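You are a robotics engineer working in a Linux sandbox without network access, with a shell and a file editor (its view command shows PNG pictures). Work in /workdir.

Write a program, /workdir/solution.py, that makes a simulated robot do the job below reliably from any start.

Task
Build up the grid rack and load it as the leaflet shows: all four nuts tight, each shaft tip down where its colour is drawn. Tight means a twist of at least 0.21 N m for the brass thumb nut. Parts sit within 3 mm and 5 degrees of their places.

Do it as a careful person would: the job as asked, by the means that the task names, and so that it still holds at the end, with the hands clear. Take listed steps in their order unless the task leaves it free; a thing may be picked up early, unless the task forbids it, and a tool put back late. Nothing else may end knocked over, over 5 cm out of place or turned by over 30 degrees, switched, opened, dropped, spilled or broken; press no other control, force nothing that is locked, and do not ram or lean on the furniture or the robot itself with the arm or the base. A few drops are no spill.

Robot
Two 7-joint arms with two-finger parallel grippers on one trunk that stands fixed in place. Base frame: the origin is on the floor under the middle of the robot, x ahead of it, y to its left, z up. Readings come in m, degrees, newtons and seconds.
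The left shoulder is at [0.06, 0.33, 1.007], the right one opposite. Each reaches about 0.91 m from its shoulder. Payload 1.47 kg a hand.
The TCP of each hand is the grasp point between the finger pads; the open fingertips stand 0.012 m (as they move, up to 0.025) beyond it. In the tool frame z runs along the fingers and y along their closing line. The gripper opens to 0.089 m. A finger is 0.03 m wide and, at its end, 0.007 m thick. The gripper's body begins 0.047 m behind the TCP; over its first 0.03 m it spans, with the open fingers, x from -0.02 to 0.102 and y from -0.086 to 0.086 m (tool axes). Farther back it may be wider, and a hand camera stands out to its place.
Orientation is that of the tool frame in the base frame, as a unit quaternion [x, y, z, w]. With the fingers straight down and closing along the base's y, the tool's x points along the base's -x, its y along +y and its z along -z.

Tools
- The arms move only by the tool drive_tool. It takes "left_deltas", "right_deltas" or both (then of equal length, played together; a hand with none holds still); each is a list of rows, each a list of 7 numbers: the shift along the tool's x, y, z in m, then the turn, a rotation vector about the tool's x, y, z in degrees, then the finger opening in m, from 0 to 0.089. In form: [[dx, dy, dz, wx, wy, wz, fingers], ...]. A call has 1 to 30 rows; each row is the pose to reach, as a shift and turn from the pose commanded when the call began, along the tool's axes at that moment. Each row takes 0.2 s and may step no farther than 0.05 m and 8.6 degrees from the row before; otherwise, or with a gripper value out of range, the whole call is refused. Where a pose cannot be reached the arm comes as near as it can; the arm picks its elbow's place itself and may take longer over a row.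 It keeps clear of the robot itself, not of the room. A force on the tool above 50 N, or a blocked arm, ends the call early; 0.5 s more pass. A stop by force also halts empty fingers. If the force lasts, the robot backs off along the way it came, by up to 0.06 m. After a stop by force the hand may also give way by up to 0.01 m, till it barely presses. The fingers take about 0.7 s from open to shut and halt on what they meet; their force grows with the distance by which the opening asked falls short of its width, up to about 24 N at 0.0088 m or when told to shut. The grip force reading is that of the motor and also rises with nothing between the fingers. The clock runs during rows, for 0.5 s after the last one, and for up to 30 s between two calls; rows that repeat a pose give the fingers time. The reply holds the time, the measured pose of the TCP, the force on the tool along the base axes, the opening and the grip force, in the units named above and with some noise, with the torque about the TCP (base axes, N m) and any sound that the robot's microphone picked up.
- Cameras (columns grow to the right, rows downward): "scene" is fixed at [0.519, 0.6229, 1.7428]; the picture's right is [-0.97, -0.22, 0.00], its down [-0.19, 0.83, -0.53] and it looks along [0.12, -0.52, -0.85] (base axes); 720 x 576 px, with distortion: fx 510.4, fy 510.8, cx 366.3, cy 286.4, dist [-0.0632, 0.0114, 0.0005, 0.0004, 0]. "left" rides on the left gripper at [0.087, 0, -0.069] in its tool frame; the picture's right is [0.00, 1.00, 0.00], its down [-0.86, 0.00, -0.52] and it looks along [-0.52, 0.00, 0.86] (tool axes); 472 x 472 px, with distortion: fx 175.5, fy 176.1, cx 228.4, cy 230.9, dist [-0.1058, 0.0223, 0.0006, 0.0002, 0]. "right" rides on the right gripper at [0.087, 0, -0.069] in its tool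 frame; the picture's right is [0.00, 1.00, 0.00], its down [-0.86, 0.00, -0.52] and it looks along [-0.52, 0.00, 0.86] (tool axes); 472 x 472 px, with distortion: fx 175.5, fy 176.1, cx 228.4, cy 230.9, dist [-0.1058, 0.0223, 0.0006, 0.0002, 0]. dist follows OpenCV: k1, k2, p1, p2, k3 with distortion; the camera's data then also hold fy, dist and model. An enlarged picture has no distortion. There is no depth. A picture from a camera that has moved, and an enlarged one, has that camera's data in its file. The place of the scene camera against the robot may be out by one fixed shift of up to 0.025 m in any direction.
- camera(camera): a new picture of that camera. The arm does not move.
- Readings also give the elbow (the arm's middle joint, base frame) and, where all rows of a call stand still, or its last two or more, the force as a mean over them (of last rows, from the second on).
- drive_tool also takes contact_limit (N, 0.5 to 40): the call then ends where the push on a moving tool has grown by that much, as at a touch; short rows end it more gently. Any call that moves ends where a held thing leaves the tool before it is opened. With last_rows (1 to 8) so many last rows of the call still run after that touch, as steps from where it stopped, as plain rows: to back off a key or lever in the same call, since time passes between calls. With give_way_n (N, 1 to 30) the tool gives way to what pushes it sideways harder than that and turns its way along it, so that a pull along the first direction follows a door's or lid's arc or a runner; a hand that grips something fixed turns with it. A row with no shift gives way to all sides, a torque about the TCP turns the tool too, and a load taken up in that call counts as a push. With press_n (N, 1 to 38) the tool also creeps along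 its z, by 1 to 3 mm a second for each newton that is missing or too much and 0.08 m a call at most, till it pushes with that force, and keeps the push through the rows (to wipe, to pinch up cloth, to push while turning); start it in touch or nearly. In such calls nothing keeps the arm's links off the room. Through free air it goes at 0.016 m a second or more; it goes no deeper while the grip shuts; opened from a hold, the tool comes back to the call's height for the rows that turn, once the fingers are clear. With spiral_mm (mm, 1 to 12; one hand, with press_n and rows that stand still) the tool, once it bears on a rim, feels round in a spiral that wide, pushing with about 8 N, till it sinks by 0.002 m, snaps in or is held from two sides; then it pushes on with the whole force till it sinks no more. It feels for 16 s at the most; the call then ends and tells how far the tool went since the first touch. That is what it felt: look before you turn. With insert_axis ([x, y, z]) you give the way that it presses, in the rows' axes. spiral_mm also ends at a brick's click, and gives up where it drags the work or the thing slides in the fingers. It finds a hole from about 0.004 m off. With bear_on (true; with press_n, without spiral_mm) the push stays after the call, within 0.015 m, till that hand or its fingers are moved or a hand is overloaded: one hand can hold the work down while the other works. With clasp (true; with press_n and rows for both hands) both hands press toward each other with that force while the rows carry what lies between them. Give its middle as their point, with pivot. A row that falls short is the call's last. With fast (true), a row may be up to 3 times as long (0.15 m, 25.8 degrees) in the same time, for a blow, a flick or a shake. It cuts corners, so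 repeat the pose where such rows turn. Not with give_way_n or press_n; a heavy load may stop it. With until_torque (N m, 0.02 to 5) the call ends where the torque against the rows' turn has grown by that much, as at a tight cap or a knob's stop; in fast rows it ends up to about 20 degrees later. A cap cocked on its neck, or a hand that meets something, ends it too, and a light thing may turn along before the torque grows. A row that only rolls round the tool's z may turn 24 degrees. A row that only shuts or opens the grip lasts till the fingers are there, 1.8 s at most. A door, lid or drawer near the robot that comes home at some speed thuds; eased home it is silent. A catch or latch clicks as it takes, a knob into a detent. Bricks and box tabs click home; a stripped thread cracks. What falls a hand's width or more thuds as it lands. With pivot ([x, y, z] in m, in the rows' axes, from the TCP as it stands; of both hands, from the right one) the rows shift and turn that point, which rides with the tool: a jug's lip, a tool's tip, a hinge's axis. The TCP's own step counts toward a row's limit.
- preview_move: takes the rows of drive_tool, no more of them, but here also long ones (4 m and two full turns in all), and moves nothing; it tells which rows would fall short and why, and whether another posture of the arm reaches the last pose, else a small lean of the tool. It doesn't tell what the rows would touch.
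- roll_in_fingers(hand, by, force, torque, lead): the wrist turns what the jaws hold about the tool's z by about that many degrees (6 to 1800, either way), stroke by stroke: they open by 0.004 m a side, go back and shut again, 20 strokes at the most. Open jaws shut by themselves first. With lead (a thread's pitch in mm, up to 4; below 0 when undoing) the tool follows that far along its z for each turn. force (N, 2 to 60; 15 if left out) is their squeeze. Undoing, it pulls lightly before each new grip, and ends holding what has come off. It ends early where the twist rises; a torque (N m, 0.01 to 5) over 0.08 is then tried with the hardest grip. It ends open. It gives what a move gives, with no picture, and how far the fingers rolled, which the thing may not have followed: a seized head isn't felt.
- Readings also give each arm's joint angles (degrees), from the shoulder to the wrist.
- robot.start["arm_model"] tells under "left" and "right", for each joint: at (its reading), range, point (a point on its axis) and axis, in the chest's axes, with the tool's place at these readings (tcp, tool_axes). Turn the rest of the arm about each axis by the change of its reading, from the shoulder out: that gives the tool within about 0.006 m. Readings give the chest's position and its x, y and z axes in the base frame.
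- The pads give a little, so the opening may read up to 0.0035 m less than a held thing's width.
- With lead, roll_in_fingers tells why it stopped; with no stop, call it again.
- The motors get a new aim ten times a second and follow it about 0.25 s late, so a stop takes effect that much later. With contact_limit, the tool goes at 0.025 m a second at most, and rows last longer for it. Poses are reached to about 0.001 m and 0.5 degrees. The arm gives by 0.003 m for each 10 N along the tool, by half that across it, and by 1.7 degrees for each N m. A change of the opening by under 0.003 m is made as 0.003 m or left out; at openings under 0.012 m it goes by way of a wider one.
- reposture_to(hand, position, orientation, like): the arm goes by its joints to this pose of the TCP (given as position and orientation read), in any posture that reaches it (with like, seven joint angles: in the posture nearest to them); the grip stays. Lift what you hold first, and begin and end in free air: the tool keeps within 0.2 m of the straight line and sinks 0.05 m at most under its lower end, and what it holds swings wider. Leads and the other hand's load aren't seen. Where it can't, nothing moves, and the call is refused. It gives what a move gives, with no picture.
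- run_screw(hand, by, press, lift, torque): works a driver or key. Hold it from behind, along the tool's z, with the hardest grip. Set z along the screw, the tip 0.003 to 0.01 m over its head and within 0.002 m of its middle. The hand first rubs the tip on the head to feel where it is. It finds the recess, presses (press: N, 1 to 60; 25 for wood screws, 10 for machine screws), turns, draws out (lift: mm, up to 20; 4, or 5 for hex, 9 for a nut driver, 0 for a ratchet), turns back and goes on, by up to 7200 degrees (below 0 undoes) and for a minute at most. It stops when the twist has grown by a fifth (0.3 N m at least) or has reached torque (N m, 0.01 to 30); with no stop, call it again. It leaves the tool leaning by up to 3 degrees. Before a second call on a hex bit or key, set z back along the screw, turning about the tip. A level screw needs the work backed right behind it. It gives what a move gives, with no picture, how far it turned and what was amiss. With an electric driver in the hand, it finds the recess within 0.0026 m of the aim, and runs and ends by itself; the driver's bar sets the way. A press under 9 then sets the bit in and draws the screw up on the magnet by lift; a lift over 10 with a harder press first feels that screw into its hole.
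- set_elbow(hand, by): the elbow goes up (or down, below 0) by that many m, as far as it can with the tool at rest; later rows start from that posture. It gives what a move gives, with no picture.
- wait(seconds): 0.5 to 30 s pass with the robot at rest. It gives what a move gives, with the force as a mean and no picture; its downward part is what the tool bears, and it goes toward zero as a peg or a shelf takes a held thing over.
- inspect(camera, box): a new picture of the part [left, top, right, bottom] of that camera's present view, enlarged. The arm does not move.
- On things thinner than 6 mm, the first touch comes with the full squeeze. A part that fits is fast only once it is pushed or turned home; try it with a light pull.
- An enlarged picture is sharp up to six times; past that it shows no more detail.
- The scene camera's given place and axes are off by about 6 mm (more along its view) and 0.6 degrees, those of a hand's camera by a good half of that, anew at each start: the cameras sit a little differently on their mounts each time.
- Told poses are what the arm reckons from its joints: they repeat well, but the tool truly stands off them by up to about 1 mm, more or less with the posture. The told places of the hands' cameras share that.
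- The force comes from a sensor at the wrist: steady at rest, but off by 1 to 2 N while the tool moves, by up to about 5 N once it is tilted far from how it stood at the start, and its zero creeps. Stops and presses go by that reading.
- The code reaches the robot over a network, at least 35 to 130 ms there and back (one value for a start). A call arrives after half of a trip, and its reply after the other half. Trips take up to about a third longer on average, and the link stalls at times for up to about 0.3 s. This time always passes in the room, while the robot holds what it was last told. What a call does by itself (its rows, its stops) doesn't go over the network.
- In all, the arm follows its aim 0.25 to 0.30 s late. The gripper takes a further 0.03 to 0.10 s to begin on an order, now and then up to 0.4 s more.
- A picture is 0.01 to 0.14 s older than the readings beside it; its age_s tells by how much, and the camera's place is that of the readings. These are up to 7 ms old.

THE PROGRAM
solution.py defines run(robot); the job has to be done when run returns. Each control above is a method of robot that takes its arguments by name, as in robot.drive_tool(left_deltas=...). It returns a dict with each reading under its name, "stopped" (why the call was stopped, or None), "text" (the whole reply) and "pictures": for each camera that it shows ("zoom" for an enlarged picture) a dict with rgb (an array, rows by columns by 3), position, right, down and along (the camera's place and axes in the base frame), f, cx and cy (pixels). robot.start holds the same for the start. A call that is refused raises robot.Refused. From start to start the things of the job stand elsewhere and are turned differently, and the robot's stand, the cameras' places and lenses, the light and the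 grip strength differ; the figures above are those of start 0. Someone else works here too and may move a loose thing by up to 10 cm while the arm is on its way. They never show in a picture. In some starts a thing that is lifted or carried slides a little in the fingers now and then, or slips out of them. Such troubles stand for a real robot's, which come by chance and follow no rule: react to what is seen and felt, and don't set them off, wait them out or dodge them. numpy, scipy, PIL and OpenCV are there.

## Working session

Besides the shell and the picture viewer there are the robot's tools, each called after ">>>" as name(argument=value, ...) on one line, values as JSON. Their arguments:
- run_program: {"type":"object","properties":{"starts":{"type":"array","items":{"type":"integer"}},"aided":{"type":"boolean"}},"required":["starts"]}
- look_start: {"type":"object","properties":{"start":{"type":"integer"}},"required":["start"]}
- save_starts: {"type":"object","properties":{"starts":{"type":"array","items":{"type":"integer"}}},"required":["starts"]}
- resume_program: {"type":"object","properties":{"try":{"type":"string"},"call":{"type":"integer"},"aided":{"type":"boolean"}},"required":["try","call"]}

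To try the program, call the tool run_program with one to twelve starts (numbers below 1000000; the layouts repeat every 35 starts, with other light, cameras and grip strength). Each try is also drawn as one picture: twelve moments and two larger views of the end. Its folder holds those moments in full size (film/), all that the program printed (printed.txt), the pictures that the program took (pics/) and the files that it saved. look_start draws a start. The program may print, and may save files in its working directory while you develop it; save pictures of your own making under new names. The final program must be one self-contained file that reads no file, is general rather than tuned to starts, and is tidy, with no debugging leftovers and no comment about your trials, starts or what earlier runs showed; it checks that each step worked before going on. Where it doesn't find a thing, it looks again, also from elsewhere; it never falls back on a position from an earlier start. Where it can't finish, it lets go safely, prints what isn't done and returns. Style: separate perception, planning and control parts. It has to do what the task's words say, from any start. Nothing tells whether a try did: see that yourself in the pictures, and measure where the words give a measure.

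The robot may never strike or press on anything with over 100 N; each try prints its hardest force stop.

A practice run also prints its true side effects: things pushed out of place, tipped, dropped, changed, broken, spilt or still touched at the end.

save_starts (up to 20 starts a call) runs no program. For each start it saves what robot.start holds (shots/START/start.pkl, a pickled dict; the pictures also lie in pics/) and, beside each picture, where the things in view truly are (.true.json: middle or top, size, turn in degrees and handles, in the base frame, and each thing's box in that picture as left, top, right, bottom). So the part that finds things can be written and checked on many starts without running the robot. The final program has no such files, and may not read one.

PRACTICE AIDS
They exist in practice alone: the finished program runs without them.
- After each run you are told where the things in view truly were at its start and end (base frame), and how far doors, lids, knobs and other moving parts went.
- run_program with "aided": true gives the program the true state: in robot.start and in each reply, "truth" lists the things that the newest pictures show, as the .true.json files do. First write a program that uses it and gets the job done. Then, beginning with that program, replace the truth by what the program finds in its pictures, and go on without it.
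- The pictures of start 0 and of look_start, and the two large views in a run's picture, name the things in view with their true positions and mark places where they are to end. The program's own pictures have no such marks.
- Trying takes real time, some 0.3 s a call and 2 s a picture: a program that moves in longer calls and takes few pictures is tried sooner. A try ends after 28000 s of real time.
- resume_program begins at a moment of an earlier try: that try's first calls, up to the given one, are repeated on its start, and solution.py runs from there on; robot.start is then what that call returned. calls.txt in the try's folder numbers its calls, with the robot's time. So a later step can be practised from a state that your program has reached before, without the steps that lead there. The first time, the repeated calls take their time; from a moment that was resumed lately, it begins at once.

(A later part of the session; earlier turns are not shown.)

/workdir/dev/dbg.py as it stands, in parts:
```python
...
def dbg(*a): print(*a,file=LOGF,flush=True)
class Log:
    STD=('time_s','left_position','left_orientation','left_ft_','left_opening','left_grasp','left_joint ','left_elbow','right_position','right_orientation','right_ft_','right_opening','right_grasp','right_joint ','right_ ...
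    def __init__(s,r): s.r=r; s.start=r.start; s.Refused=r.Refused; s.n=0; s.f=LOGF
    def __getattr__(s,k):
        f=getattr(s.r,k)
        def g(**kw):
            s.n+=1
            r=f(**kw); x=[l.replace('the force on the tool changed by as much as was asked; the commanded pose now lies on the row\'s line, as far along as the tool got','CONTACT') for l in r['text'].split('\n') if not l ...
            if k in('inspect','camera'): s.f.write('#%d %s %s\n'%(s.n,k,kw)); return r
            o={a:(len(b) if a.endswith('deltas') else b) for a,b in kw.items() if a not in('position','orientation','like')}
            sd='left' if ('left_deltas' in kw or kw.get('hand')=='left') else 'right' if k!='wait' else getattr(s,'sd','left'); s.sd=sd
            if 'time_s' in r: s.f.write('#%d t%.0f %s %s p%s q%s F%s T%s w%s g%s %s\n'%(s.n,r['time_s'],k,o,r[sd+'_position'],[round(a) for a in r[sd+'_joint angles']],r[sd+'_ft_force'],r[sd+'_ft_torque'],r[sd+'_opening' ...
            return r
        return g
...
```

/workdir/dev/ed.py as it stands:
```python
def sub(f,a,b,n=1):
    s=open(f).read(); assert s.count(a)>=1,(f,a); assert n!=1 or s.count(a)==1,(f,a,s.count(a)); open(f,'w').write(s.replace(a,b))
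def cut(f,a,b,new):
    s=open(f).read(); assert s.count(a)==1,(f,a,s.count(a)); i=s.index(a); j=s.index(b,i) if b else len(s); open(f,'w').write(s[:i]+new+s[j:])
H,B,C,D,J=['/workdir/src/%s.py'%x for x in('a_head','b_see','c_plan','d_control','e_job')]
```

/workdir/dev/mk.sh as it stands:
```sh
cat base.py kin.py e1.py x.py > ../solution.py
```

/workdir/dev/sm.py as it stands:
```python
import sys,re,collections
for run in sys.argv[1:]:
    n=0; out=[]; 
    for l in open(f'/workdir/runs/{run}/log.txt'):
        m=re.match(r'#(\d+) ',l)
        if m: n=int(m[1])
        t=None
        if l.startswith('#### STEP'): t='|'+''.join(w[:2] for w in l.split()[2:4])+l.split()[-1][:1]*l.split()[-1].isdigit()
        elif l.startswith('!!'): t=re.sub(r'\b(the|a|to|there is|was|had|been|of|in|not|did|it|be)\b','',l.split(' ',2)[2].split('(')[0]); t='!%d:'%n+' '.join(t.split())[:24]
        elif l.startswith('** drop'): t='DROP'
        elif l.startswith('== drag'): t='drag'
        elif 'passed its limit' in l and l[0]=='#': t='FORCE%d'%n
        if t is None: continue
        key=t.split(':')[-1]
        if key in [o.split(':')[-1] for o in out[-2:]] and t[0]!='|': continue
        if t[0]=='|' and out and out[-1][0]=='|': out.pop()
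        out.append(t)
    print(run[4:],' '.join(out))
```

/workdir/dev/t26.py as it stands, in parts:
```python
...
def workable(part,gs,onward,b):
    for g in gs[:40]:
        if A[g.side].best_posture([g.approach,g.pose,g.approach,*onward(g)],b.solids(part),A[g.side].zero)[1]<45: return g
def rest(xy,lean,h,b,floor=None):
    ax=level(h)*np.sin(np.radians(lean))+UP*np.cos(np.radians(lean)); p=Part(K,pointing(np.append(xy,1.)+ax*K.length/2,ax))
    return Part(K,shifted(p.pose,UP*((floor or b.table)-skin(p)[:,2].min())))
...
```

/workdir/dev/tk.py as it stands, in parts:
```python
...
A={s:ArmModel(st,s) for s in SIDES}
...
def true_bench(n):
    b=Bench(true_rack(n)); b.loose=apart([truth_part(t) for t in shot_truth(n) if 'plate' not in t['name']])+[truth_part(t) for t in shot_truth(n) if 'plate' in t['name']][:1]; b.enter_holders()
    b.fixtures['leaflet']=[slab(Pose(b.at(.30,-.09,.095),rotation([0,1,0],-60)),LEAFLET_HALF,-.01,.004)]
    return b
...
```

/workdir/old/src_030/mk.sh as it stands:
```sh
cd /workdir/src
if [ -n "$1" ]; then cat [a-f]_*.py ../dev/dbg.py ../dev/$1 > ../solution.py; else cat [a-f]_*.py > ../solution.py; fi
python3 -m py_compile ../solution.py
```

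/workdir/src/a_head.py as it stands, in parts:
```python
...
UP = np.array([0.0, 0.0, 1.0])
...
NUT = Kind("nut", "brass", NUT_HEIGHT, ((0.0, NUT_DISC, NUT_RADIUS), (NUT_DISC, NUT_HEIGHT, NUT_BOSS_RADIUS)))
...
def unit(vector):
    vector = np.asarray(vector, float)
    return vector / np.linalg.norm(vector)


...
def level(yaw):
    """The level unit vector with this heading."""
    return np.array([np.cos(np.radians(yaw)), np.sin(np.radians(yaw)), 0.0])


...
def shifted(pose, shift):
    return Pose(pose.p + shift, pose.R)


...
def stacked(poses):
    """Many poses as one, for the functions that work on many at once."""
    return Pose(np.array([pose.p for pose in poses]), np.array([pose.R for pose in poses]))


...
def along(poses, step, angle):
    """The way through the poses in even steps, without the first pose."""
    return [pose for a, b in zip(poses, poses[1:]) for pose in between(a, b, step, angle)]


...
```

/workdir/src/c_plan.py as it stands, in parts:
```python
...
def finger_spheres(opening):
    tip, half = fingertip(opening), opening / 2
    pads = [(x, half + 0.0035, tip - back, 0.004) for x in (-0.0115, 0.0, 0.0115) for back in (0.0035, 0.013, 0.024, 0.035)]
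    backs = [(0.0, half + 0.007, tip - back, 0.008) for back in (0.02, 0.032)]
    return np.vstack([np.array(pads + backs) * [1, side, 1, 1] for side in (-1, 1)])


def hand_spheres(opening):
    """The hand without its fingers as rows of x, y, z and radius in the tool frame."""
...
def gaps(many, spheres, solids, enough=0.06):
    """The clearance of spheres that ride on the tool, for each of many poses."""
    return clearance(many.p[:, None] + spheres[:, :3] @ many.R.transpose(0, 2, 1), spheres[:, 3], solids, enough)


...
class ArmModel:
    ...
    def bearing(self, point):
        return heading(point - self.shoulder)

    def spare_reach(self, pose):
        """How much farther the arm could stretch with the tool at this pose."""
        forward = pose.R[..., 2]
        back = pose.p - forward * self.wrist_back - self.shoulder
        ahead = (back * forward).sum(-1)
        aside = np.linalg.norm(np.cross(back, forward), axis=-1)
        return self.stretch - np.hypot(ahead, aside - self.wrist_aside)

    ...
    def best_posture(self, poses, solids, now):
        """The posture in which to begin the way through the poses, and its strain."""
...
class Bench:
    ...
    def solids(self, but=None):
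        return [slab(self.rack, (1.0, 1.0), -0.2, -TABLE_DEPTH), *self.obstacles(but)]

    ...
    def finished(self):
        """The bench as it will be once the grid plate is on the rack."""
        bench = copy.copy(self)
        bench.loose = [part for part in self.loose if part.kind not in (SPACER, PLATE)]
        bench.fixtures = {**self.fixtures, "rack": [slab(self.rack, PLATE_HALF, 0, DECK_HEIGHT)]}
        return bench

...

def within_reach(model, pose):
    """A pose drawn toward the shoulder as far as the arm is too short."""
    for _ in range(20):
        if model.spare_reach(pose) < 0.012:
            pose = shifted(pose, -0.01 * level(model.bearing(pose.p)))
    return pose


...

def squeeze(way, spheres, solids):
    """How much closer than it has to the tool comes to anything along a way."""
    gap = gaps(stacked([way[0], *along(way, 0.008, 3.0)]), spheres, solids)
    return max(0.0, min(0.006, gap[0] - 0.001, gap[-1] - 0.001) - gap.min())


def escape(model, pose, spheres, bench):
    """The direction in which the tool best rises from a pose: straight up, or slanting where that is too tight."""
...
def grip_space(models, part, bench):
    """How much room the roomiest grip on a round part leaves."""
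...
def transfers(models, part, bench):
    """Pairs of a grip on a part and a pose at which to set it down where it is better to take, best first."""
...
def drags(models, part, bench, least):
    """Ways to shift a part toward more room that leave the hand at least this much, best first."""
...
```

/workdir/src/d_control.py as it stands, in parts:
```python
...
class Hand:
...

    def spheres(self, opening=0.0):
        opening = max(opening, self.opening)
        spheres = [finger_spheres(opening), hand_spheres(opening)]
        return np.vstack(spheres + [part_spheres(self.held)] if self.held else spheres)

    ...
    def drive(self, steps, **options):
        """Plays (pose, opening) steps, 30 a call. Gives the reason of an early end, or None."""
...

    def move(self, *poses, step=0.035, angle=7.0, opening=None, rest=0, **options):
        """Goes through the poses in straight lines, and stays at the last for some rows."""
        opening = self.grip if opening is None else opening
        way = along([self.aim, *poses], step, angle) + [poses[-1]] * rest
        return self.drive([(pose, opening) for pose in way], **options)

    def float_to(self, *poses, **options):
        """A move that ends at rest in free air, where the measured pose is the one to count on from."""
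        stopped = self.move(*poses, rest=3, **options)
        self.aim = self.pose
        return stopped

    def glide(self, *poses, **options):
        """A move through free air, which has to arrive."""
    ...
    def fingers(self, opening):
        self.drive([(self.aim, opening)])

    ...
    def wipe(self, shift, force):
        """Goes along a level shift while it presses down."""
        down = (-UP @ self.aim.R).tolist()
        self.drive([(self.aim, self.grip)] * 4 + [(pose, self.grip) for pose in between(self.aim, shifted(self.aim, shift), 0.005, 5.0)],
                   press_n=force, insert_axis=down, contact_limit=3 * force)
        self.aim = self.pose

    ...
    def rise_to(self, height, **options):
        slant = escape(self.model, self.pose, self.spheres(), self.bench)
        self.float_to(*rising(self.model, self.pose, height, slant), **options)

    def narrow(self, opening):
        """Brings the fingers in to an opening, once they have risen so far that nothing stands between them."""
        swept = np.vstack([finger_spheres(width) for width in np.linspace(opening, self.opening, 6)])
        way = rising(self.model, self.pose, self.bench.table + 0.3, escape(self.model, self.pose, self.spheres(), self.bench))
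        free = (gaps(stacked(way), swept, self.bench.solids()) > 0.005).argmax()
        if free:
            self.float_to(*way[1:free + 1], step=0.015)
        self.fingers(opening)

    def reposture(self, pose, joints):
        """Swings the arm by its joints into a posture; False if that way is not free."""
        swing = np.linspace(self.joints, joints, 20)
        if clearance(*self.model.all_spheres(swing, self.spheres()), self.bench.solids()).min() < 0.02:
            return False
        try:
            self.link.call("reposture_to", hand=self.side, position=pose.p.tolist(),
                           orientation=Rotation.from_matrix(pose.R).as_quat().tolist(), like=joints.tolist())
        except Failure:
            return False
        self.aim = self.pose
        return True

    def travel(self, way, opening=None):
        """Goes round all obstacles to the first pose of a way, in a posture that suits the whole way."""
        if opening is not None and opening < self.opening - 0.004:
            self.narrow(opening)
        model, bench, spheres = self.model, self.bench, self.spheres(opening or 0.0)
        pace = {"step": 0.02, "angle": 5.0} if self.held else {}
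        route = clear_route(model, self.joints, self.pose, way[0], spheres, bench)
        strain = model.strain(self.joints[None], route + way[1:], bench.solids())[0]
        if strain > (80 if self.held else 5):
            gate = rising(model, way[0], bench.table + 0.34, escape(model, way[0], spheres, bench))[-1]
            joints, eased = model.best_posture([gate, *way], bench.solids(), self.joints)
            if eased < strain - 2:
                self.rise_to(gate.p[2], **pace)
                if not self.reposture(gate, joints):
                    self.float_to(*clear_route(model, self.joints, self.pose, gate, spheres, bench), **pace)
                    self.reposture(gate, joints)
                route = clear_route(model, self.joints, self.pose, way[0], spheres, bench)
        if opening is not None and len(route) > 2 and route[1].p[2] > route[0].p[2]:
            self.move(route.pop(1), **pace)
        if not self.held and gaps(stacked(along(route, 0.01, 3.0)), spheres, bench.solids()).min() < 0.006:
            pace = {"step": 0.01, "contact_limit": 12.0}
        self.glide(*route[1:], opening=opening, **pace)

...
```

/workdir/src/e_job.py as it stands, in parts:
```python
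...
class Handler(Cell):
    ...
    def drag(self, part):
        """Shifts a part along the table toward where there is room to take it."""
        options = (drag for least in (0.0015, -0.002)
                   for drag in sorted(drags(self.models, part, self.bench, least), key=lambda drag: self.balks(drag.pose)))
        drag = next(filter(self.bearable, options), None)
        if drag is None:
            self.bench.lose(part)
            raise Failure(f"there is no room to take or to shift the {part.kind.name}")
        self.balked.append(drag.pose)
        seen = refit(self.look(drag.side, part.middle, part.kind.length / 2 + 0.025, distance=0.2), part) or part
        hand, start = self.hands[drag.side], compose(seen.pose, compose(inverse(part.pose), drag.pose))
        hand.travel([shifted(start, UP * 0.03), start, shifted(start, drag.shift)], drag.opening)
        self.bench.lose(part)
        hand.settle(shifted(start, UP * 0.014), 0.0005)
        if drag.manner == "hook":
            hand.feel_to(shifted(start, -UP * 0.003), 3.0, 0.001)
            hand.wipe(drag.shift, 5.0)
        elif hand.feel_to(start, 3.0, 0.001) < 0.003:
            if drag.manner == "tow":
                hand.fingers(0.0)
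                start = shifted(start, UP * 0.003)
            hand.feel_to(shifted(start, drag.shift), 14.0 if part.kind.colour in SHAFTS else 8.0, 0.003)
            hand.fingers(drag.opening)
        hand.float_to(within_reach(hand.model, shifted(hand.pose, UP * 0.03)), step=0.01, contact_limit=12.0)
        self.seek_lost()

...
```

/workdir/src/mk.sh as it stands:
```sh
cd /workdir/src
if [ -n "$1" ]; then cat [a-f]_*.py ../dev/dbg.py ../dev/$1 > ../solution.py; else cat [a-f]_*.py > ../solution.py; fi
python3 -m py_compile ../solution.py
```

```bash
cd /workdir; grep -n "opening=" src/*.py; grep -n "within_reach" src/*.py; cat > /tmp/e.py <<'EOF'
exec(open('/workdir/dev/ed.py').read())
cut(C,'def within_reach(','def squeeze(','''EASY_REACH = 0.016


def within_reach(model, pose, spare=EASY_REACH):
    """A pose drawn toward the shoulder till the arm has this much reach to spare."""
    for _ in range(4):
        pose = shifted(pose, min(0.0, model.spare_reach(pose) - spare) * level(model.bearing(pose.p)))
    return pose


def rising(model, pose, height, slant=UP):
    """A way from a pose up to a height, at first as straight as the arm's reach allows."""
    rises = np.linspace(0, height - pose.p[2], int(max(0.0, height - pose.p[2]) / 0.035 + 1.9))[1:]
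    spares = np.minimum(EASY_REACH, max(0.002, model.spare_reach(pose)) + 0.15 * np.maximum(0.0, rises - 0.1))
    return [pose] + [within_reach(model, shifted(pose, slant * rise), spare) for rise, spare in zip(rises, spares)]


''')
cut(D,'    def narrow(','    def reposture(','''    def set_opening(self, opening):
        """Brings the empty fingers to an opening, once they have risen so far that they meet nothing."""
        swept = np.vstack([spheres(width) for width in np.linspace(opening, self.opening, 6) for spheres in (finger_spheres, hand_spheres)])
        way = rising(self.model, self.pose, self.bench.table + 0.3, escape(self.model, self.pose, self.spheres(), self.bench))
        free = (gaps(stacked(way), swept, self.bench.solids()) > 0.008).argmax()
        if free:
            self.float_to(*way[1:free + 1], step=0.012)
        self.fingers(opening)

''')
sub(D,'''        if opening is not None and opening < self.opening - 0.004:
            self.narrow(opening)
        model, bench, spheres = self.model, self.bench, self.spheres(opening or 0.0)
''','''        if opening is not None and abs(opening - self.grip) > 0.001:
            self.set_opening(opening)
        model, bench, spheres = self.model, self.bench, self.spheres()
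''',1)
sub(D,'''        if opening is not None and len(route) > 2 and route[1].p[2] > route[0].p[2]:
            self.move(route.pop(1), **pace)
''','',1)
sub(D,'self.glide(*route[1:], opening=opening, **pace)','self.glide(*route[1:], **pace)',1)
sub(D,'''    def spheres(self, opening=0.0):
        opening = max(opening, self.opening)
        spheres = [finger_spheres(opening), hand_spheres(opening)]''','''    def spheres(self):
        spheres = [finger_spheres(self.opening), hand_spheres(self.opening)]''',1)
sub(D,'''angle=7.0, opening=None, rest=0, **options):''','''angle=7.0, rest=0, **options):''',1)
sub(D,'''        opening = self.grip if opening is None else opening
        way = along([self.aim, *poses], step, angle) + [poses[-1]] * rest
        return self.drive([(pose, opening) for pose in way], **options)''','''        way = along([self.aim, *poses], step, angle) + [poses[-1]] * rest
        return self.drive([(pose, self.grip) for pose in way], **options)''',1)
sub(D,'shifted(self.aim, shift), 0.005, 5.0)]','shifted(self.aim, shift), 0.0025, 5.0)]',1)
sub(D,'contact_limit=3 * force)','contact_limit=2 * force)',1)
sub(J,'else 8.0, 0.003)','else 8.0, 0.002)',1)
sub(J,'hand.float_to(within_reach(hand.model, shifted(hand.pose, UP * 0.03)), step=0.01, contact_limit=12.0)','hand.rise_to(hand.pose.p[2] + 0.04, step=0.005, contact_limit=12.0)',1)
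EOF
python3 /tmp/e.py; grep -n "spheres(" src/[de]_*.py | grep -v "_spheres("; sed -n '/^def along/,/^def /p;/^def between/,/^def /p' src/a_head.py
```

```text
src/d_control.py:49:    def spheres(self, opening=0.0):
src/d_control.py:82:    def move(self, *poses, step=0.035, angle=7.0, opening=None, rest=0, **options):
src/d_control.py:178:    def travel(self, way, opening=None):
src/d_control.py:199:        self.glide(*route[1:], opening=opening, **pace)
src/c_plan.py:370:def within_reach(model, pose):
src/c_plan.py:381:    return [pose] + [within_reach(model, shifted(pose, slant * rise)) for rise in rises]
src/c_plan.py:411:    poses = stacked([within_reach(model, shifted(pose, UP * rise)) for rise in np.arange(0, 0.25, 0.03)])
src/d_control.py:150:        self.float_to(within_reach(self.model, shifted(self.pose, clear)), step=0.015)
src/e_job.py:324:        hand.float_to(within_reach(hand.model, shifted(hand.pose, UP * 0.03)), step=0.01, contact_limit=12.0)
src/e_job.py:594:        view = within_reach(hand.model, shifted(grip, UP * 0.045))
src/d_control.py:49:    def spheres(self):
src/d_control.py:151:        slant = escape(self.model, self.pose, self.spheres(), self.bench)
src/d_control.py:156:        swept = np.vstack([spheres(width) for width in np.linspace(opening, self.opening, 6) for spheres in (finger_spheres, hand_spheres)])
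src/d_control.py:157:        way = rising(self.model, self.pose, self.bench.table + 0.3, escape(self.model, self.pose, self.spheres(), self.bench))
src/d_control.py:180:        model, bench, spheres = self.model, self.bench, self.spheres()
src/d_control.py:201:            route, solids = low_route(self.model, self.pose, way[0], self.held.kind, self.spheres(), self.bench), self.bench.solids()
src/d_control.py:202:            if (squeeze(route, self.spheres(), solids) < 0.003
def between(start, end, step, angle):
    """Poses that lead from start to end in even steps, without the start."""
    count = max(1, np.linalg.norm(end.p - start.p) / step, angle_between(start.R, end.R) / angle)
    return [blend(start, end, share) for share in np.linspace(0, 1, int(np.ceil(count)) + 1)[1:]]


def along(poses, step, angle):
def along(poses, step, angle):
    """The way through the poses in even steps, without the first pose."""
    return [pose for a, b in zip(poses, poses[1:]) for pose in between(a, b, step, angle)]


def nearest_on(way, pose):
```

```bash
cd /workdir; cat > dev/t34.py <<'EOF'
import sys; sys.argv=['','n']+sys.argv[1:]
__name__='x'
exec(open('/workdir/dev/t26.py').read())
t00=time.time()
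while time.time()-t00<float(sys.argv[3]):
    n=int(rng.choice([18,18,18,4,8,15])); x=rng.choice([.11,.11,rng.uniform(.11,.15)]); y=rng.choice([.1,rng.uniform(.04,.13),rng.uniform(-.14,.04)])
    b=true_bench(n); b.loose=[p for p in b.loose if p.kind!=NUT]; xy=b.rack.p[:2]+[x,y]; out=''; others=list(b.loose); t0=time.time()
    for it in range(10):
        p=rest(xy+rng.normal(0,.001,2),0,0,b); b.loose=others+[p]
        if grip_space(M,p,b.finished())>=.004: out+='FREE'; break
        pairs=transfers(M,p,b); dn={id(g):d for g,d in pairs}
        g=workable(p,[g for g,_ in pairs],lambda g:[shifted(dn[id(g)],UP*.1),dn[id(g)]],b)
        if g: out+='T%s sp%.1f'%(g.side[0],g.space*1e3); break
        d,least=next(((d,least) for least in (.0015,-.002) for d in drags(M,p,b,least)[:12] if A[d.side].best_posture([d.pose,shifted(d.pose,d.shift)],b.solids(),A[d.side].zero)[1]<50),(None,0))
        if d is None: out+='STUCK'; break
        out+='%s%s%d(%d,%d) '%(d.manner[0],'!'*(least<0),d.opening*1e3,*(d.shift[:2]*1e3)); xy=xy+(d.shift-unit(d.shift)*(.004 if d.manner=='push' else .002))[:2]+rng.normal(0,.0015,2); xy[0]=max(xy[0],b.rack.p[0]+.108)
    print(n,'%d,%d'%(x*1e3,y*1e3),out,'%.0fs'%(time.time()-t0),flush=True)
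EOF
export OMP_NUM_THREADS=1; (timeout 400 python3 dev/t34.py 1 280 > /tmp/a.txt & timeout 400 python3 dev/t34.py 2 280 >/tmp/b.txt; wait); cat /tmp/a.txt /tmp/b.txt
```

```text
18 110,100 p12(-7,12) h85(11,43) h12(25,0) FREE 29s
18 110,-52 p45(-7,-12) h!85(11,-43) h45(6,-24) h12(12,-21) FREE 71s
18 110,-48 p45(-7,-12) h!85(20,-34) h12(0,-110) FREE 58s
4 110,104 h85(5,-19) h12(20,-34) Tl sp6.5 25s
15 110,122 h45(12,48) Tl sp5.2 9s
15 110,100 h85(14,-14) h45(25,-43) Tl sp13.8 23s
4 110,100 h12(14,-3) h12(0,-50) Tl sp9.1 23s
8 110,77 h!85(6,24) h85(3,-14) p12(0,25) h45(0,80) FREE 30s
18 137,100 h12(0,50) FREE 3s
18 131,100 h45(0,80) FREE 3s
4 110,96 h12(0,-30) h12(21,-12) Tl sp3.0 10s
15 110,113 h85(10,38) h12(25,0) FREE 16s
4 135,-69 h12(0,25) Tl sp6.6 6s
15 128,102 h45(0,-50) Tl sp8.2 5s
18 130,117 h12(25,43) FREE 7s
8 110,49 STUCK 25s
8 110,127 h12(25,43) FREE 7s
18 110,48 h12(28,28) h12(7,12) h12(0,80) FREE 16s
18 110,100 p85(3,-14) h12(12,-7) h12(15,0) p12(7,28) h12(0,50) FREE 28s
8 110,-19 h12(20,-34) h12(12,-21) p12(12,-21) h12(0,-80) FREE 26s
15 110,-41 h12(21,12) Tl sp11.8 4s
18 110,100 p85(3,-14) h85(3,14) p45(-9,17) h85(15,25) h12(43,24) FREE 37s
15 121,125 h12(12,21) FREE 4s
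8 110,45 p12(-7,12) STUCK 31s
15 110,100 h12(9,-33) h12(21,-12) Tl sp10.5 13s
15 134,100 h12(0,50) FREE 9s
18 110,100 p12(-7,12) h85(17,30) h45(50,0) FREE 29s
18 110,-63 p12(-3,-14) h!85(0,-35) h12(10,-38) h12(25,0) FREE 71s
```

```bash
cd /workdir; python3 - <<'EOF'
s=open('dev/dbg.py').read()
if 'CAP' not in s:
    s=s.replace("class Log:","CAP=[2200]\nclass Log:").replace("            s.n+=1\n","            s.n+=1\n            if s.n>CAP[0]: raise RuntimeError('call cap')\n")
    open('dev/dbg.py','w').write(s)
EOF
sh src/mk.sh y.py; export OMP_NUM_THREADS=1; (timeout 500 python3 dev/mock.py 0 4 9 > /tmp/a.txt 2>&1 & timeout 500 python3 dev/mock.py 1 15 19 > /tmp/b.txt 2>&1; wait); tail -n 12 /tmp/a.txt /tmp/b.txt | cut -c1-200
```

```text
==> /tmp/a.txt <==
start 0 [0.72 0.08 0.78]
   done t=899 repostures 26 flipped [] picks lllllrlrlrrrrrr cpu 30
start 4 [0.72 0.08 0.78]
   drag left 0.045 [0.022 0.012 0.   ] 0.0636
   found nut [ 0.132  0.035 -0.025] lean 3
   found nut [-0.147 -0.025 -0.025] lean 0
   done t=1030 repostures 35 flipped [] picks llllllllrlrrrrrr cpu 41
start 9 [0.77 0.08 0.78]
   done t=852 repostures 21 flipped ['fit_spacer_1', 'fit_spacer_2'] picks lllllllllrrrrrr cpu 14

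==> /tmp/b.txt <==
start 1 [ 0.77 -0.02  0.78]
   done t=886 repostures 21 flipped ['fit_spacer_2', 'start_nut_2'] picks rllllrlrrrrrrrr cpu 17
start 15 [0.72 0.13 0.78]
   done t=890 repostures 26 flipped [] picks lllllrlllrrrrrr cpu 31
start 19 [0.72 0.08 0.78]
   found nut [-0.147  0.125 -0.025] lean 0
   done t=969 repostures 31 flipped ['move_the_nuts_out_from_behind_the_rack'] picks llllllrlllrrrrrr cpu 21
```

>>> run_program(starts=[158,193,144,152,159,141,149,155,148,145], aided=true)

```text
start 158: the program ran to its end; ended at 1894 s after 748 calls; force stops 1, the hardest at 50 N; side effects: none; picture: runs/032_start158/film.png
truly, at the start (base frame, m): grid plate middle [0.73, 0.36, 0.763], turned -90.0 degrees; tall spacer middle [0.582, 0.437, 0.799], turned -90.0 degrees; tall spacer middle [0.582, 0.372, 0.799], turned -90.0 degrees; tall spacer middle [0.582, 0.307, 0.799], turned -90.0 degrees; tall spacer middle [0.582, 0.242, 0.799], turned -90.0 degrees; red banded shaft middle [0.66, -0.19, 0.78], turned 0.0 degrees; blue banded shaft middle [0.66, -0.248, 0.78], turned 0.0 degrees; blue banded shaft middle [0.66, -0.306, 0.78], turned 0.0 degrees; red banded shaft middle [0.66, -0.364, 0.78], turned 0.0 degrees; blue banded shaft middle [0.66, -0.422, 0.78], turned 0.0 degrees; red banded shaft middle [0.66, -0.48, 0.78], turned 0.0 degrees; brass thumb nut middle [0.568, 0.128, 0.747], turned 133.0 degrees; brass thumb nut middle [0.572, 0.07, 0.747], turned 138.0 degrees; brass thumb nut middle [0.83, 0.13, 0.748], turned -48.0 degrees; brass thumb nut middle [0.796, -0.264, 0.747], turned -98.0 degrees
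truly, at the end (base frame, m): grid plate middle [0.73, 0.36, 0.763], turned -90.0 degrees; tall spacer middle [0.582, 0.437, 0.799], turned -90.0 degrees; tall spacer middle [0.582, 0.372, 0.799], turned -90.0 degrees; tall spacer middle [0.582, 0.307, 0.799], turned -90.0 degrees; tall spacer middle [0.582, 0.242, 0.799], turned -90.0 degrees; red banded shaft middle [0.66, -0.19, 0.78], turned 0.0 degrees; blue banded shaft middle [0.66, -0.248, 0.78], turned 0.0 degrees; blue banded shaft middle [0.66, -0.306, 0.78], turned 0.0 degrees; red banded shaft middle [0.66, -0.364, 0.78], turned 0.0 degrees; blue banded shaft middle [0.66, -0.422, 0.78], turned 0.0 degrees; red banded shaft middle [0.66, -0.48, 0.78], turned 0.0 degrees; brass thumb nut middle [0.568, 0.128, 0.747], turned 133.0 degrees; brass thumb nut middle [0.572, 0.07, 0.747], turned 138.0 degrees; brass thumb nut middle [0.828, 0.132, 0.748], turned -40.0 degrees; brass thumb nut middle [0.796, -0.264, 0.747], turned -98.0 degrees
Stopped, as the left hand did not get where it was sent (stopped in row 9 (left hand): the force on the tool changed by as much as was asked; the commanded pose now lies on the row's line, as far along as the tool got). Not done: move the nuts out from behind the rack, fit spacer 1, fit spacer 2, fit spacer 3, fit spacer 4, fit the grid plate, start nut 1, tighten nut 1, start nut 2, tighten nut 2
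end 0

start 193: the program ran to its end; ended at 5114 s after 2200 calls; force stops 5, the hardest at 146 N; side effects: none; picture: runs/032_start193/film.png
truly, at the start (base frame, m): grid plate middle [0.73, 0.36, 0.763], turned -90.0 degrees; tall spacer middle [0.582, 0.437, 0.799], turned -90.0 degrees; tall spacer middle [0.582, 0.372, 0.799], turned -90.0 degrees; tall spacer middle [0.582, 0.307, 0.799], turned -90.0 degrees; tall spacer middle [0.582, 0.242, 0.799], turned -90.0 degrees; red banded shaft middle [0.66, -0.19, 0.78], turned 0.0 degrees; blue banded shaft middle [0.66, -0.248, 0.78], turned 0.0 degrees; blue banded shaft middle [0.66, -0.306, 0.78], turned 0.0 degrees; red banded shaft middle [0.66, -0.364, 0.78], turned 0.0 degrees; blue banded shaft middle [0.66, -0.422, 0.78], turned 0.0 degrees; red banded shaft middle [0.66, -0.48, 0.78], turned 0.0 degrees; brass thumb nut middle [0.568, 0.128, 0.747], turned 133.0 degrees; brass thumb nut middle [0.572, 0.07, 0.747], turned 138.0 degrees; brass thumb nut middle [0.83, 0.13, 0.748], turned -48.0 degrees; brass thumb nut middle [0.796, -0.264, 0.747], turned -98.0 degrees
truly, at the end (base frame, m): grid plate middle [0.73, 0.36, 0.763], turned -90.0 degrees; tall spacer middle [0.582, 0.437, 0.799], turned -90.0 degrees; tall spacer middle [0.582, 0.372, 0.799], turned -90.0 degrees; tall spacer middle [0.582, 0.307, 0.799], turned -90.0 degrees; tall spacer middle [0.582, 0.242, 0.799], turned -90.0 degrees; red banded shaft middle [0.66, -0.19, 0.78], turned 0.0 degrees; blue banded shaft middle [0.66, -0.248, 0.78], turned 0.0 degrees; blue banded shaft middle [0.66, -0.306, 0.78], turned 0.0 degrees; red banded shaft middle [0.66, -0.364, 0.78], turned 0.0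 degrees; blue banded shaft middle [0.66, -0.422, 0.78], turned 0.0 degrees; red banded shaft middle [0.66, -0.48, 0.78], turned 0.0 degrees; brass thumb nut middle [0.568, 0.128, 0.747], turned 133.0 degrees; brass thumb nut middle [0.572, 0.07, 0.747], turned 138.0 degrees; brass thumb nut middle [0.83, 0.118, 0.748], turned -29.0 degrees; brass thumb nut middle [0.796, -0.264, 0.747], turned -98.0 degrees; leaflet middle [1.028, -0.037, 0.873], turned -72.0 degrees
BUG 2201 examine RuntimeError('call cap')
.call("inspect", camera=self.name, box=box)["pictures"]["zoom"])
                          ~~~~~~~~~~~~~~^^^^^^^^^^^^^^^^^^^^^^^^^^^^^^^^^^^^^^
  File "solution.py", line 1798, in call
    reply = getattr(self.robot, control)(**arguments)
  File "solution.py", line 2792, in g
    if s.n>CAP[0]: raise RuntimeError('call cap')
                   ^^^^^^^^^^^^^^^^^^^^^^^^^^^^^^
RuntimeError: call cap

start 144: the program ran to its end; ended at 2450 s after 989 calls; force stops 0; side effects: none; picture: runs/032_start144/film.png
truly, at the start (base frame, m): grid plate middle [0.73, 0.41, 0.763], turned -90.0 degrees; tall spacer middle [0.582, 0.487, 0.799], turned -90.0 degrees; tall spacer middle [0.582, 0.422, 0.799], turned -90.0 degrees; tall spacer middle [0.582, 0.357, 0.799], turned -90.0 degrees; tall spacer middle [0.582, 0.292, 0.799], turned -90.0 degrees; red banded shaft middle [0.66, -0.14, 0.78], turned 0.0 degrees; blue banded shaft middle [0.66, -0.198, 0.78], turned 0.0 degrees; blue banded shaft middle [0.66, -0.256, 0.78], turned 0.0 degrees; red banded shaft middle [0.66, -0.314, 0.78], turned 0.0 degrees; blue banded shaft middle [0.66, -0.372, 0.78], turned 0.0 degrees; red banded shaft middle [0.66, -0.43, 0.78], turned 0.0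 degrees; brass thumb nut middle [0.604, -0.081, 0.747], turned 122.0 degrees; brass thumb nut middle [0.554, 0.119, 0.747], turned -82.0 degrees; brass thumb nut middle [0.83, 0.102, 0.748], turned 55.0 degrees; brass thumb nut middle [0.578, -0.024, 0.747], turned -152.0 degrees
truly, at the end (base frame, m): grid plate middle [0.719, 0.081, 0.888], turned -90.0 degrees; tall spacer middle [0.646, 0.199, 0.834], turned -88.0 degrees; tall spacer middle [0.646, -0.039, 0.834], turned -132.0 degrees; tall spacer middle [0.794, -0.039, 0.834], turned -117.0 degrees; red banded shaft middle [0.763, -0.001, 0.848], turned 102.0 degrees; blue banded shaft middle [0.761, 0.08, 0.848], turned 81.0 degrees; blue banded shaft middle [0.761, 0.159, 0.848], turned 153.0 degrees; red banded shaft middle [0.679, 0.002, 0.848], turned 140.0 degrees; blue banded shaft middle [0.679, 0.079, 0.848], turned 145.0 degrees; red banded shaft middle [0.679, 0.159, 0.848], turned 81.0 degrees; brass thumb nut middle [0.794, -0.039, 0.897], turned 103.0 degrees; brass thumb nut middle [0.646, 0.199, 0.897], turned -59.0 degrees; brass thumb nut middle [0.794, 0.199, 0.897], turned -20.0 degrees; brass thumb nut middle [0.646, -0.039, 0.897], turned -177.0 degrees
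end 15

start 152: the program ran to its end; ended at 2414 s after 1017 calls; force stops 0; side effects: none; picture: runs/032_start152/film.png
truly, at the start (base frame, m): grid plate middle [0.73, 0.41, 0.763], turned -90.0 degrees; tall spacer middle [0.582, 0.487, 0.799], turned -90.0 degrees; tall spacer middle [0.582, 0.422, 0.799], turned -90.0 degrees; tall spacer middle [0.582, 0.357, 0.799], turned -90.0 degrees; tall spacer middle [0.582, 0.292, 0.799], turned -90.0 degrees; red banded shaft middle [0.66, -0.14, 0.78], turned 0.0 degrees; blue banded shaft middle [0.66, -0.198, 0.78], turned 0.0 degrees; blue banded shaft middle [0.66, -0.256, 0.78], turned 0.0 degrees; red banded shaft middle [0.66, -0.314, 0.78], turned 0.0 degrees; blue banded shaft middle [0.66, -0.372, 0.78], turned 0.0 degrees; red banded shaft middle [0.66, -0.43, 0.78], turned 0.0 degrees; brass thumb nut middle [0.867, 0.199, 0.747], turned -29.0 degrees; brass thumb nut middle [0.572, 0.096, 0.747], turned -152.0 degrees; brass thumb nut middle [0.546, 0.235, 0.747], turned 61.0 degrees; brass thumb nut middle [0.569, -0.066, 0.747], turned -120.0 degrees
truly, at the end (base frame, m): grid plate middle [0.72, 0.081, 0.888], turned -90.0 degrees; tall spacer middle [0.646, 0.199, 0.834], turned -88.0 degrees; tall spacer middle [0.647, -0.039, 0.834], turned -133.0 degrees; tall spacer middle [0.794, -0.039, 0.834], turned -117.0 degrees; red banded shaft middle [0.762, 0.001, 0.848], turned 102.0 degrees; blue banded shaft middle [0.763, 0.079, 0.848], turned 107.0 degrees; blue banded shaft middle [0.761, 0.158, 0.848], turned 153.0 degrees; red banded shaft middle [0.679, 0.002, 0.848], turned 140.0 degrees; blue banded shaft middle [0.679, 0.08, 0.848], turned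 146.0 degrees; red banded shaft middle [0.679, 0.16, 0.848], turned 111.0 degrees; brass thumb nut middle [0.794, 0.199, 0.897], turned -35.0 degrees; brass thumb nut middle [0.646, -0.039, 0.897], turned -178.0 degrees; brass thumb nut middle [0.646, 0.199, 0.897], turned 59.0 degrees; brass thumb nut middle [0.794, -0.039, 0.897], turned -132.0 degrees
end 15

start 159: the program ran to its end; ended at 2523 s after 1098 calls; force stops 0; side effects: none; picture: runs/032_start159/film.png
truly, at the start (base frame, m): grid plate middle [0.73, 0.41, 0.763], turned -90.0 degrees; tall spacer middle [0.582, 0.487, 0.799], turned -90.0 degrees; tall spacer middle [0.582, 0.422, 0.799], turned -90.0 degrees; tall spacer middle [0.582, 0.357, 0.799], turned -90.0 degrees; tall spacer middle [0.582, 0.292, 0.799], turned -90.0 degrees; red banded shaft middle [0.66, -0.14, 0.78], turned 0.0 degrees; blue banded shaft middle [0.66, -0.198, 0.78], turned 0.0 degrees; blue banded shaft middle [0.66, -0.256, 0.78], turned 0.0 degrees; red banded shaft middle [0.66, -0.314, 0.78], turned 0.0 degrees; blue banded shaft middle [0.66, -0.372, 0.78], turned 0.0 degrees; red banded shaft middle [0.66, -0.43, 0.78], turned 0.0 degrees; brass thumb nut middle [0.863, 0.101, 0.747], turned -137.0 degrees; brass thumb nut middle [0.564, 0.087, 0.747], turned 162.0 degrees; brass thumb nut middle [0.598, 0.011, 0.747], turned -40.0 degrees; brass thumb nut middle [0.883, -0.116, 0.747], turned 48.0 degrees
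truly, at the end (base frame, m): grid plate middle [0.721, 0.081, 0.888], turned -90.0 degrees; tall spacer middle [0.646, 0.199, 0.834], turned -87.0 degrees; tall spacer middle [0.647, -0.039, 0.834], turned -132.0 degrees; tall spacer middle [0.794, 0.2, 0.834], turned -88.0 degrees; tall spacer middle [0.794, -0.038, 0.834], turned -116.0 degrees; red banded shaft middle [0.761, 0.0, 0.848], turned 100.0 degrees; blue banded shaft middle [0.762, 0.081, 0.848], turned 106.0 degrees; blue banded shaft middle [0.762, 0.159, 0.848], turned 153.0 degrees; red banded shaft middle [0.678, 0.001, 0.848], turned 137.0 degrees; blue banded shaft middle [0.679, 0.081, 0.848], turned 145.0 degrees; red banded shaft middle [0.678, 0.159, 0.848], turned 110.0 degrees; brass thumb nut middle [0.794, 0.199, 0.897], turned 168.0 degrees; brass thumb nut middle [0.646, 0.199, 0.897], turned -169.0 degrees; brass thumb nut middle [0.646, -0.039, 0.897], turned -64.0 degrees; brass thumb nut middle [0.794, -0.039, 0.897], turned 34.0 degrees
end 15

start 141: the program ran to its end; ended at 2328 s after 987 calls; force stops 0; side effects: none; picture: runs/032_start141/film.png
truly, at the start (base frame, m): grid plate middle [0.78, 0.31, 0.763], turned -90.0 degrees; tall spacer middle [0.632, 0.387, 0.799], turned -90.0 degrees; tall spacer middle [0.632, 0.322, 0.799], turned -90.0 degrees; tall spacer middle [0.632, 0.257, 0.799], turned -90.0 degrees; tall spacer middle [0.632, 0.192, 0.799], turned -90.0 degrees; red banded shaft middle [0.71, -0.24, 0.78], turned 0.0 degrees; blue banded shaft middle [0.71, -0.298, 0.78], turned 0.0 degrees; blue banded shaft middle [0.71, -0.356, 0.78], turned 0.0 degrees; red banded shaft middle [0.71, -0.414, 0.78], turned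 0.0 degrees; blue banded shaft middle [0.71, -0.472, 0.78], turned 0.0 degrees; red banded shaft middle [0.71, -0.53, 0.78], turned 0.0 degrees; brass thumb nut middle [0.59, 0.196, 0.747], turned -74.0 degrees; brass thumb nut middle [0.603, -0.047, 0.747], turned -122.0 degrees; brass thumb nut middle [0.613, -0.162, 0.747], turned -21.0 degrees; brass thumb nut middle [0.888, -0.226, 0.747], turned -29.0 degrees
truly, at the end (base frame, m): grid plate middle [0.77, -0.02, 0.888], turned -90.0 degrees; tall spacer middle [0.696, 0.098, 0.834], turned -120.0 degrees; tall spacer middle [0.696, -0.14, 0.834], turned -136.0 degrees; tall spacer middle [0.844, 0.098, 0.834], turned -106.0 degrees; tall spacer middle [0.844, -0.139, 0.834], turned -117.0 degrees; red banded shaft middle [0.811, -0.099, 0.848], turned 97.0 degrees; blue banded shaft middle [0.811, -0.02, 0.848], turned 101.0 degrees; blue banded shaft middle [0.812, 0.059, 0.848], turned 146.0 degrees; red banded shaft middle [0.728, -0.1, 0.848], turned 133.0 degrees; blue banded shaft middle [0.731, -0.021, 0.848], turned 144.0 degrees; red banded shaft middle [0.73, 0.057, 0.848], turned 105.0 degrees; brass thumb nut middle [0.844, 0.099, 0.897], turned -97.0 degrees; brass thumb nut middle [0.696, 0.099, 0.897], turned -132.0 degrees; brass thumb nut middle [0.696, -0.139, 0.897], turned -41.0 degrees; brass thumb nut middle [0.844, -0.139, 0.897], turned -71.0 degrees
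end 15

start 149: the program ran to its end; ended at 2243 s after 958 calls; force stops 0; side effects: none; picture: runs/032_start149/film.png
truly, at the start (base frame, m): grid plate middle [0.78, 0.41, 0.763], turned -90.0 degrees; tall spacer middle [0.632, 0.487, 0.799], turned -90.0 degrees; tall spacer middle [0.632, 0.422, 0.799], turned -90.0 degrees; tall spacer middle [0.632, 0.357, 0.799], turned -90.0 degrees; tall spacer middle [0.632, 0.292, 0.799], turned -90.0 degrees; red banded shaft middle [0.71, -0.14, 0.78], turned 0.0 degrees; blue banded shaft middle [0.71, -0.198, 0.78], turned 0.0 degrees; blue banded shaft middle [0.71, -0.256, 0.78], turned 0.0 degrees; red banded shaft middle [0.71, -0.314, 0.78], turned 0.0 degrees; blue banded shaft middle [0.71, -0.372, 0.78], turned 0.0 degrees; red banded shaft middle [0.71, -0.43, 0.78], turned 0.0 degrees; brass thumb nut middle [0.598, 0.213, 0.747], turned 90.0 degrees; brass thumb nut middle [0.628, -0.047, 0.747], turned -84.0 degrees; brass thumb nut middle [0.646, 0.101, 0.747], turned -160.0 degrees
truly, at the end (base frame, m): grid plate middle [0.77, 0.081, 0.888], turned -90.0 degrees; tall spacer middle [0.696, 0.199, 0.834], turned -86.0 degrees; tall spacer middle [0.696, -0.039, 0.834], turned -130.0 degrees; tall spacer middle [0.844, 0.199, 0.834], turned -100.0 degrees; tall spacer middle [0.844, -0.039, 0.834], turned -115.0 degrees; red banded shaft middle [0.812, 0.001, 0.848], turned 102.0 degrees; blue banded shaft middle [0.813, 0.08, 0.848], turned 109.0 degrees; blue banded shaft middle [0.812, 0.16, 0.848], turned 114.0 degrees; red banded shaft middle [0.729, 0.002, 0.848], turned 141.0 degrees; blue banded shaft middle [0.731, 0.08, 0.848], turned 106.0 degrees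; red banded shaft middle [0.728, 0.161, 0.848], turned 111.0 degrees; brass thumb nut middle [0.696, 0.199, 0.897], turned 42.0 degrees; brass thumb nut middle [0.844, -0.039, 0.897], turned -126.0 degrees; brass thumb nut middle [0.696, -0.039, 0.897], turned 155.0 degrees
end 15

start 155: the program ran to its end; ended at 2290 s after 1024 calls; force stops 0; side effects: none; picture: runs/032_start155/film.png
truly, at the start (base frame, m): grid plate middle [0.73, 0.46, 0.763], turned -90.0 degrees; tall spacer middle [0.582, 0.537, 0.799], turned -90.0 degrees; tall spacer middle [0.582, 0.472, 0.799], turned -90.0 degrees; tall spacer middle [0.582, 0.407, 0.799], turned -90.0 degrees; tall spacer middle [0.582, 0.342, 0.799], turned -90.0 degrees; red banded shaft middle [0.66, -0.09, 0.78], turned 0.0 degrees; blue banded shaft middle [0.66, -0.148, 0.78], turned 0.0 degrees; blue banded shaft middle [0.66, -0.206, 0.78], turned 0.0 degrees; red banded shaft middle [0.66, -0.264, 0.78], turned 0.0 degrees; blue banded shaft middle [0.66, -0.322, 0.78], turned 0.0 degrees; red banded shaft middle [0.66, -0.38, 0.78], turned 0.0 degrees; brass thumb nut middle [0.522, 0.314, 0.747], turned 45.0 degrees; brass thumb nut middle [0.576, 0.089, 0.747], turned 106.0 degrees; brass thumb nut middle [0.579, 0.19, 0.747], turned -140.0 degrees; brass thumb nut middle [0.542, -0.031, 0.747], turned -140.0 degrees
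truly, at the end (base frame, m): grid plate middle [0.721, 0.129, 0.888], turned -90.0 degrees; tall spacer middle [0.646, 0.011, 0.834], turned -129.0 degrees; tall spacer middle [0.794, 0.011, 0.834], turned -113.0 degrees; red banded shaft middle [0.763, 0.051, 0.848], turned 105.0 degrees; blue banded shaft middle [0.762, 0.13, 0.848], turned 109.0 degrees; blue banded shaft middle [0.762, 0.209, 0.848], turned 156.0 degrees; red banded shaft middle [0.678, 0.05, 0.848], turned 142.0 degrees; blue banded shaft middle [0.679, 0.129, 0.848], turned 147.0 degrees; red banded shaft middle [0.679, 0.21, 0.848], turned 114.0 degrees; brass thumb nut middle [0.794, 0.249, 0.897], turned 3.0 degrees; brass thumb nut middle [0.646, 0.011, 0.897], turned 84.0 degrees; brass thumb nut middle [0.646, 0.249, 0.897], turned -119.0 degrees; brass thumb nut middle [0.794, 0.011, 0.897], turned -172.0 degrees
end 15

start 148: the program ran to its end; ended at 2510 s after 1107 calls; force stops 0; side effects: none; picture: runs/032_start148/film.png
truly, at the start (base frame, m): grid plate middle [0.73, 0.31, 0.763], turned -90.0 degrees; tall spacer middle [0.582, 0.387, 0.799], turned -90.0 degrees; tall spacer middle [0.582, 0.322, 0.799], turned -90.0 degrees; tall spacer middle [0.582, 0.257, 0.799], turned -90.0 degrees; tall spacer middle [0.582, 0.192, 0.799], turned -90.0 degrees; red banded shaft middle [0.66, -0.24, 0.78], turned 0.0 degrees; blue banded shaft middle [0.66, -0.298, 0.78], turned 0.0 degrees; blue banded shaft middle [0.66, -0.356, 0.78], turned 0.0 degrees; red banded shaft middle [0.66, -0.414, 0.78], turned 0.0 degrees; blue banded shaft middle [0.66, -0.472, 0.78], turned 0.0 degrees; red banded shaft middle [0.66, -0.53, 0.78], turned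 0.0 degrees; brass thumb nut middle [0.588, -0.117, 0.747], turned 168.0 degrees; brass thumb nut middle [0.561, -0.172, 0.747], turned -60.0 degrees; brass thumb nut middle [0.546, 0.109, 0.747], turned -12.0 degrees; brass thumb nut middle [0.796, -0.249, 0.747], turned -23.0 degrees
truly, at the end (base frame, m): grid plate middle [0.719, -0.019, 0.888], turned -90.0 degrees; tall spacer middle [0.646, 0.099, 0.834], turned -87.0 degrees; tall spacer middle [0.646, -0.139, 0.834], turned -128.0 degrees; tall spacer middle [0.794, 0.099, 0.834], turned -111.0 degrees; tall spacer middle [0.794, -0.139, 0.834], turned -123.0 degrees; red banded shaft middle [0.763, -0.099, 0.848], turned 60.0 degrees; blue banded shaft middle [0.762, -0.019, 0.848], turned 101.0 degrees; blue banded shaft middle [0.762, 0.058, 0.848], turned 150.0 degrees; red banded shaft middle [0.678, -0.1, 0.848], turned 132.0 degrees; blue banded shaft middle [0.679, -0.021, 0.848], turned 137.0 degrees; red banded shaft middle [0.68, 0.059, 0.848], turned 103.0 degrees; brass thumb nut middle [0.646, 0.099, 0.897], turned 160.0 degrees; brass thumb nut middle [0.646, -0.139, 0.897], turned -111.0 degrees; brass thumb nut middle [0.794, 0.099, 0.897], turned -42.0 degrees
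end 15

start 145: the program ran to its end; ended at 2221 s after 916 calls; force stops 0; side effects: none; picture: runs/032_start145/film.png
truly, at the start (base frame, m): grid plate middle [0.73, 0.36, 0.763], turned -90.0 degrees; tall spacer middle [0.582, 0.437, 0.799], turned -90.0 degrees; tall spacer middle [0.582, 0.372, 0.799], turned -90.0 degrees; tall spacer middle [0.582, 0.307, 0.799], turned -90.0 degrees; tall spacer middle [0.582, 0.242, 0.799], turned -90.0 degrees; red banded shaft middle [0.66, -0.19, 0.78], turned 0.0 degrees; blue banded shaft middle [0.66, -0.248, 0.78], turned 0.0 degrees; blue banded shaft middle [0.66, -0.306, 0.78], turned 0.0 degrees; red banded shaft middle [0.66, -0.364, 0.78], turned 0.0 degrees; blue banded shaft middle [0.66, -0.422, 0.78], turned 0.0 degrees; red banded shaft middle [0.66, -0.48, 0.78], turned 0.0 degrees; brass thumb nut middle [0.57, 0.123, 0.747], turned -30.0 degrees; brass thumb nut middle [0.647, 0.235, 0.747], turned -141.0 degrees; brass thumb nut middle [0.581, 0.021, 0.747], turned -88.0 degrees; brass thumb nut middle [0.594, -0.04, 0.747], turned 60.0 degrees
truly, at the end (base frame, m): grid plate middle [0.72, 0.03, 0.888], turned -90.0 degrees; tall spacer middle [0.646, 0.148, 0.834], turned -82.0 degrees; tall spacer middle [0.646, -0.089, 0.834], turned -136.0 degrees; tall spacer middle [0.794, -0.09, 0.834], turned -120.0 degrees; red banded shaft middle [0.762, -0.05, 0.848], turned 98.0 degrees; blue banded shaft middle [0.761, 0.029, 0.848], turned 103.0 degrees; blue banded shaft middle [0.761, 0.108, 0.848], turned 150.0 degrees; red banded shaft middle [0.678, -0.049, 0.848], turned 95.0 degrees; blue banded shaft middle [0.679, 0.03, 0.848], turned 101.0 degrees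; red banded shaft middle [0.681, 0.11, 0.848], turned 107.0 degrees; brass thumb nut middle [0.794, 0.149, 0.9], turned 64.0 degrees; brass thumb nut middle [0.646, 0.149, 0.897], turned -169.0 degrees; brass thumb nut middle [0.646, -0.089, 0.897], turned -115.0 degrees; brass thumb nut middle [0.794, -0.089, 0.897], turned 29.0 degrees
end 15
```

```bash
cd /workdir; python3 dev/sm.py 032_start{144,152,159,141,149,155,148,145}; grep -n "== tighten\|== install" runs/032_start145/log.txt | head -20; python3 - <<'EOF'
import re
L=open('/workdir/runs/032_start145/log.txt').read().split('\n')
k=[i for i,l in enumerate(L) if l.startswith('== tighten')]
print([re.match(r'#(\d+)',next(x for x in L[i:] if x.startswith('#')))[1] for i in k])
EOF
```

```text
start144 drag !608:blue shaft slipped out f !902:red shaft slipped out fi
start152 drag !278:nut is tight on grid pla !404:nut where
start159 !151:part slid too far finger drag !353:no room take or shift nu
start141 !292:nut is tight on grid pla !533:nut slipped out fingers
start149 !649:fingers missed blue shaf
start155 !412:nut does sit its place
start148 !489:nut go !602:red shaft slipped out fi !742:blue shaft go !880:red shaft go
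start145 !650:fingers missed red shaft !747:fingers missed blue shaf
59:== install [spacer [0.074 -0.119 0.106] method]
93:== install [spacer [0.074 0.119 0.106] method]
126:== install [spacer [-0.074 -0.119 0.106] method]
164:== install [spacer [-0.074 0.119 0.106] method]
197:== install [grid plate [0 0 0.109] method]
245:== install [nut [0.074 -0.119 0.124] method]
290:== tighten [[0.074 -0.119 0.124]]
361:== install [nut [0.074 0.119 0.124] method]
398:== tighten [[0.074 0.119 0.124]]
446:== install [nut [-0.074 -0.119 0.124] method]
479:== tighten [[-0.074 -0.119 0.124]]
534:== install [nut [-0.074 0.119 0.124] method]
596:== tighten [[-0.074 0.119 0.124]]
671:== install [red shaft [0.0413 -0.0792 0.158] method]
752:== install [blue shaft [0.0413 0 0.158] method]
843:== install [blue shaft [0.0413 0.0792 0.158] method]
944:== install [red shaft [-0.0413 -0.0792 0.158] method]
967:== install [red shaft [-0.0413 -0.0792 0.158] method]
1102:== install [blue shaft [-0.0413 0 0.158] method]
1123:== install [blue shaft [-0.0413 0 0.158] method]
['186', '270', '327', '413']
```

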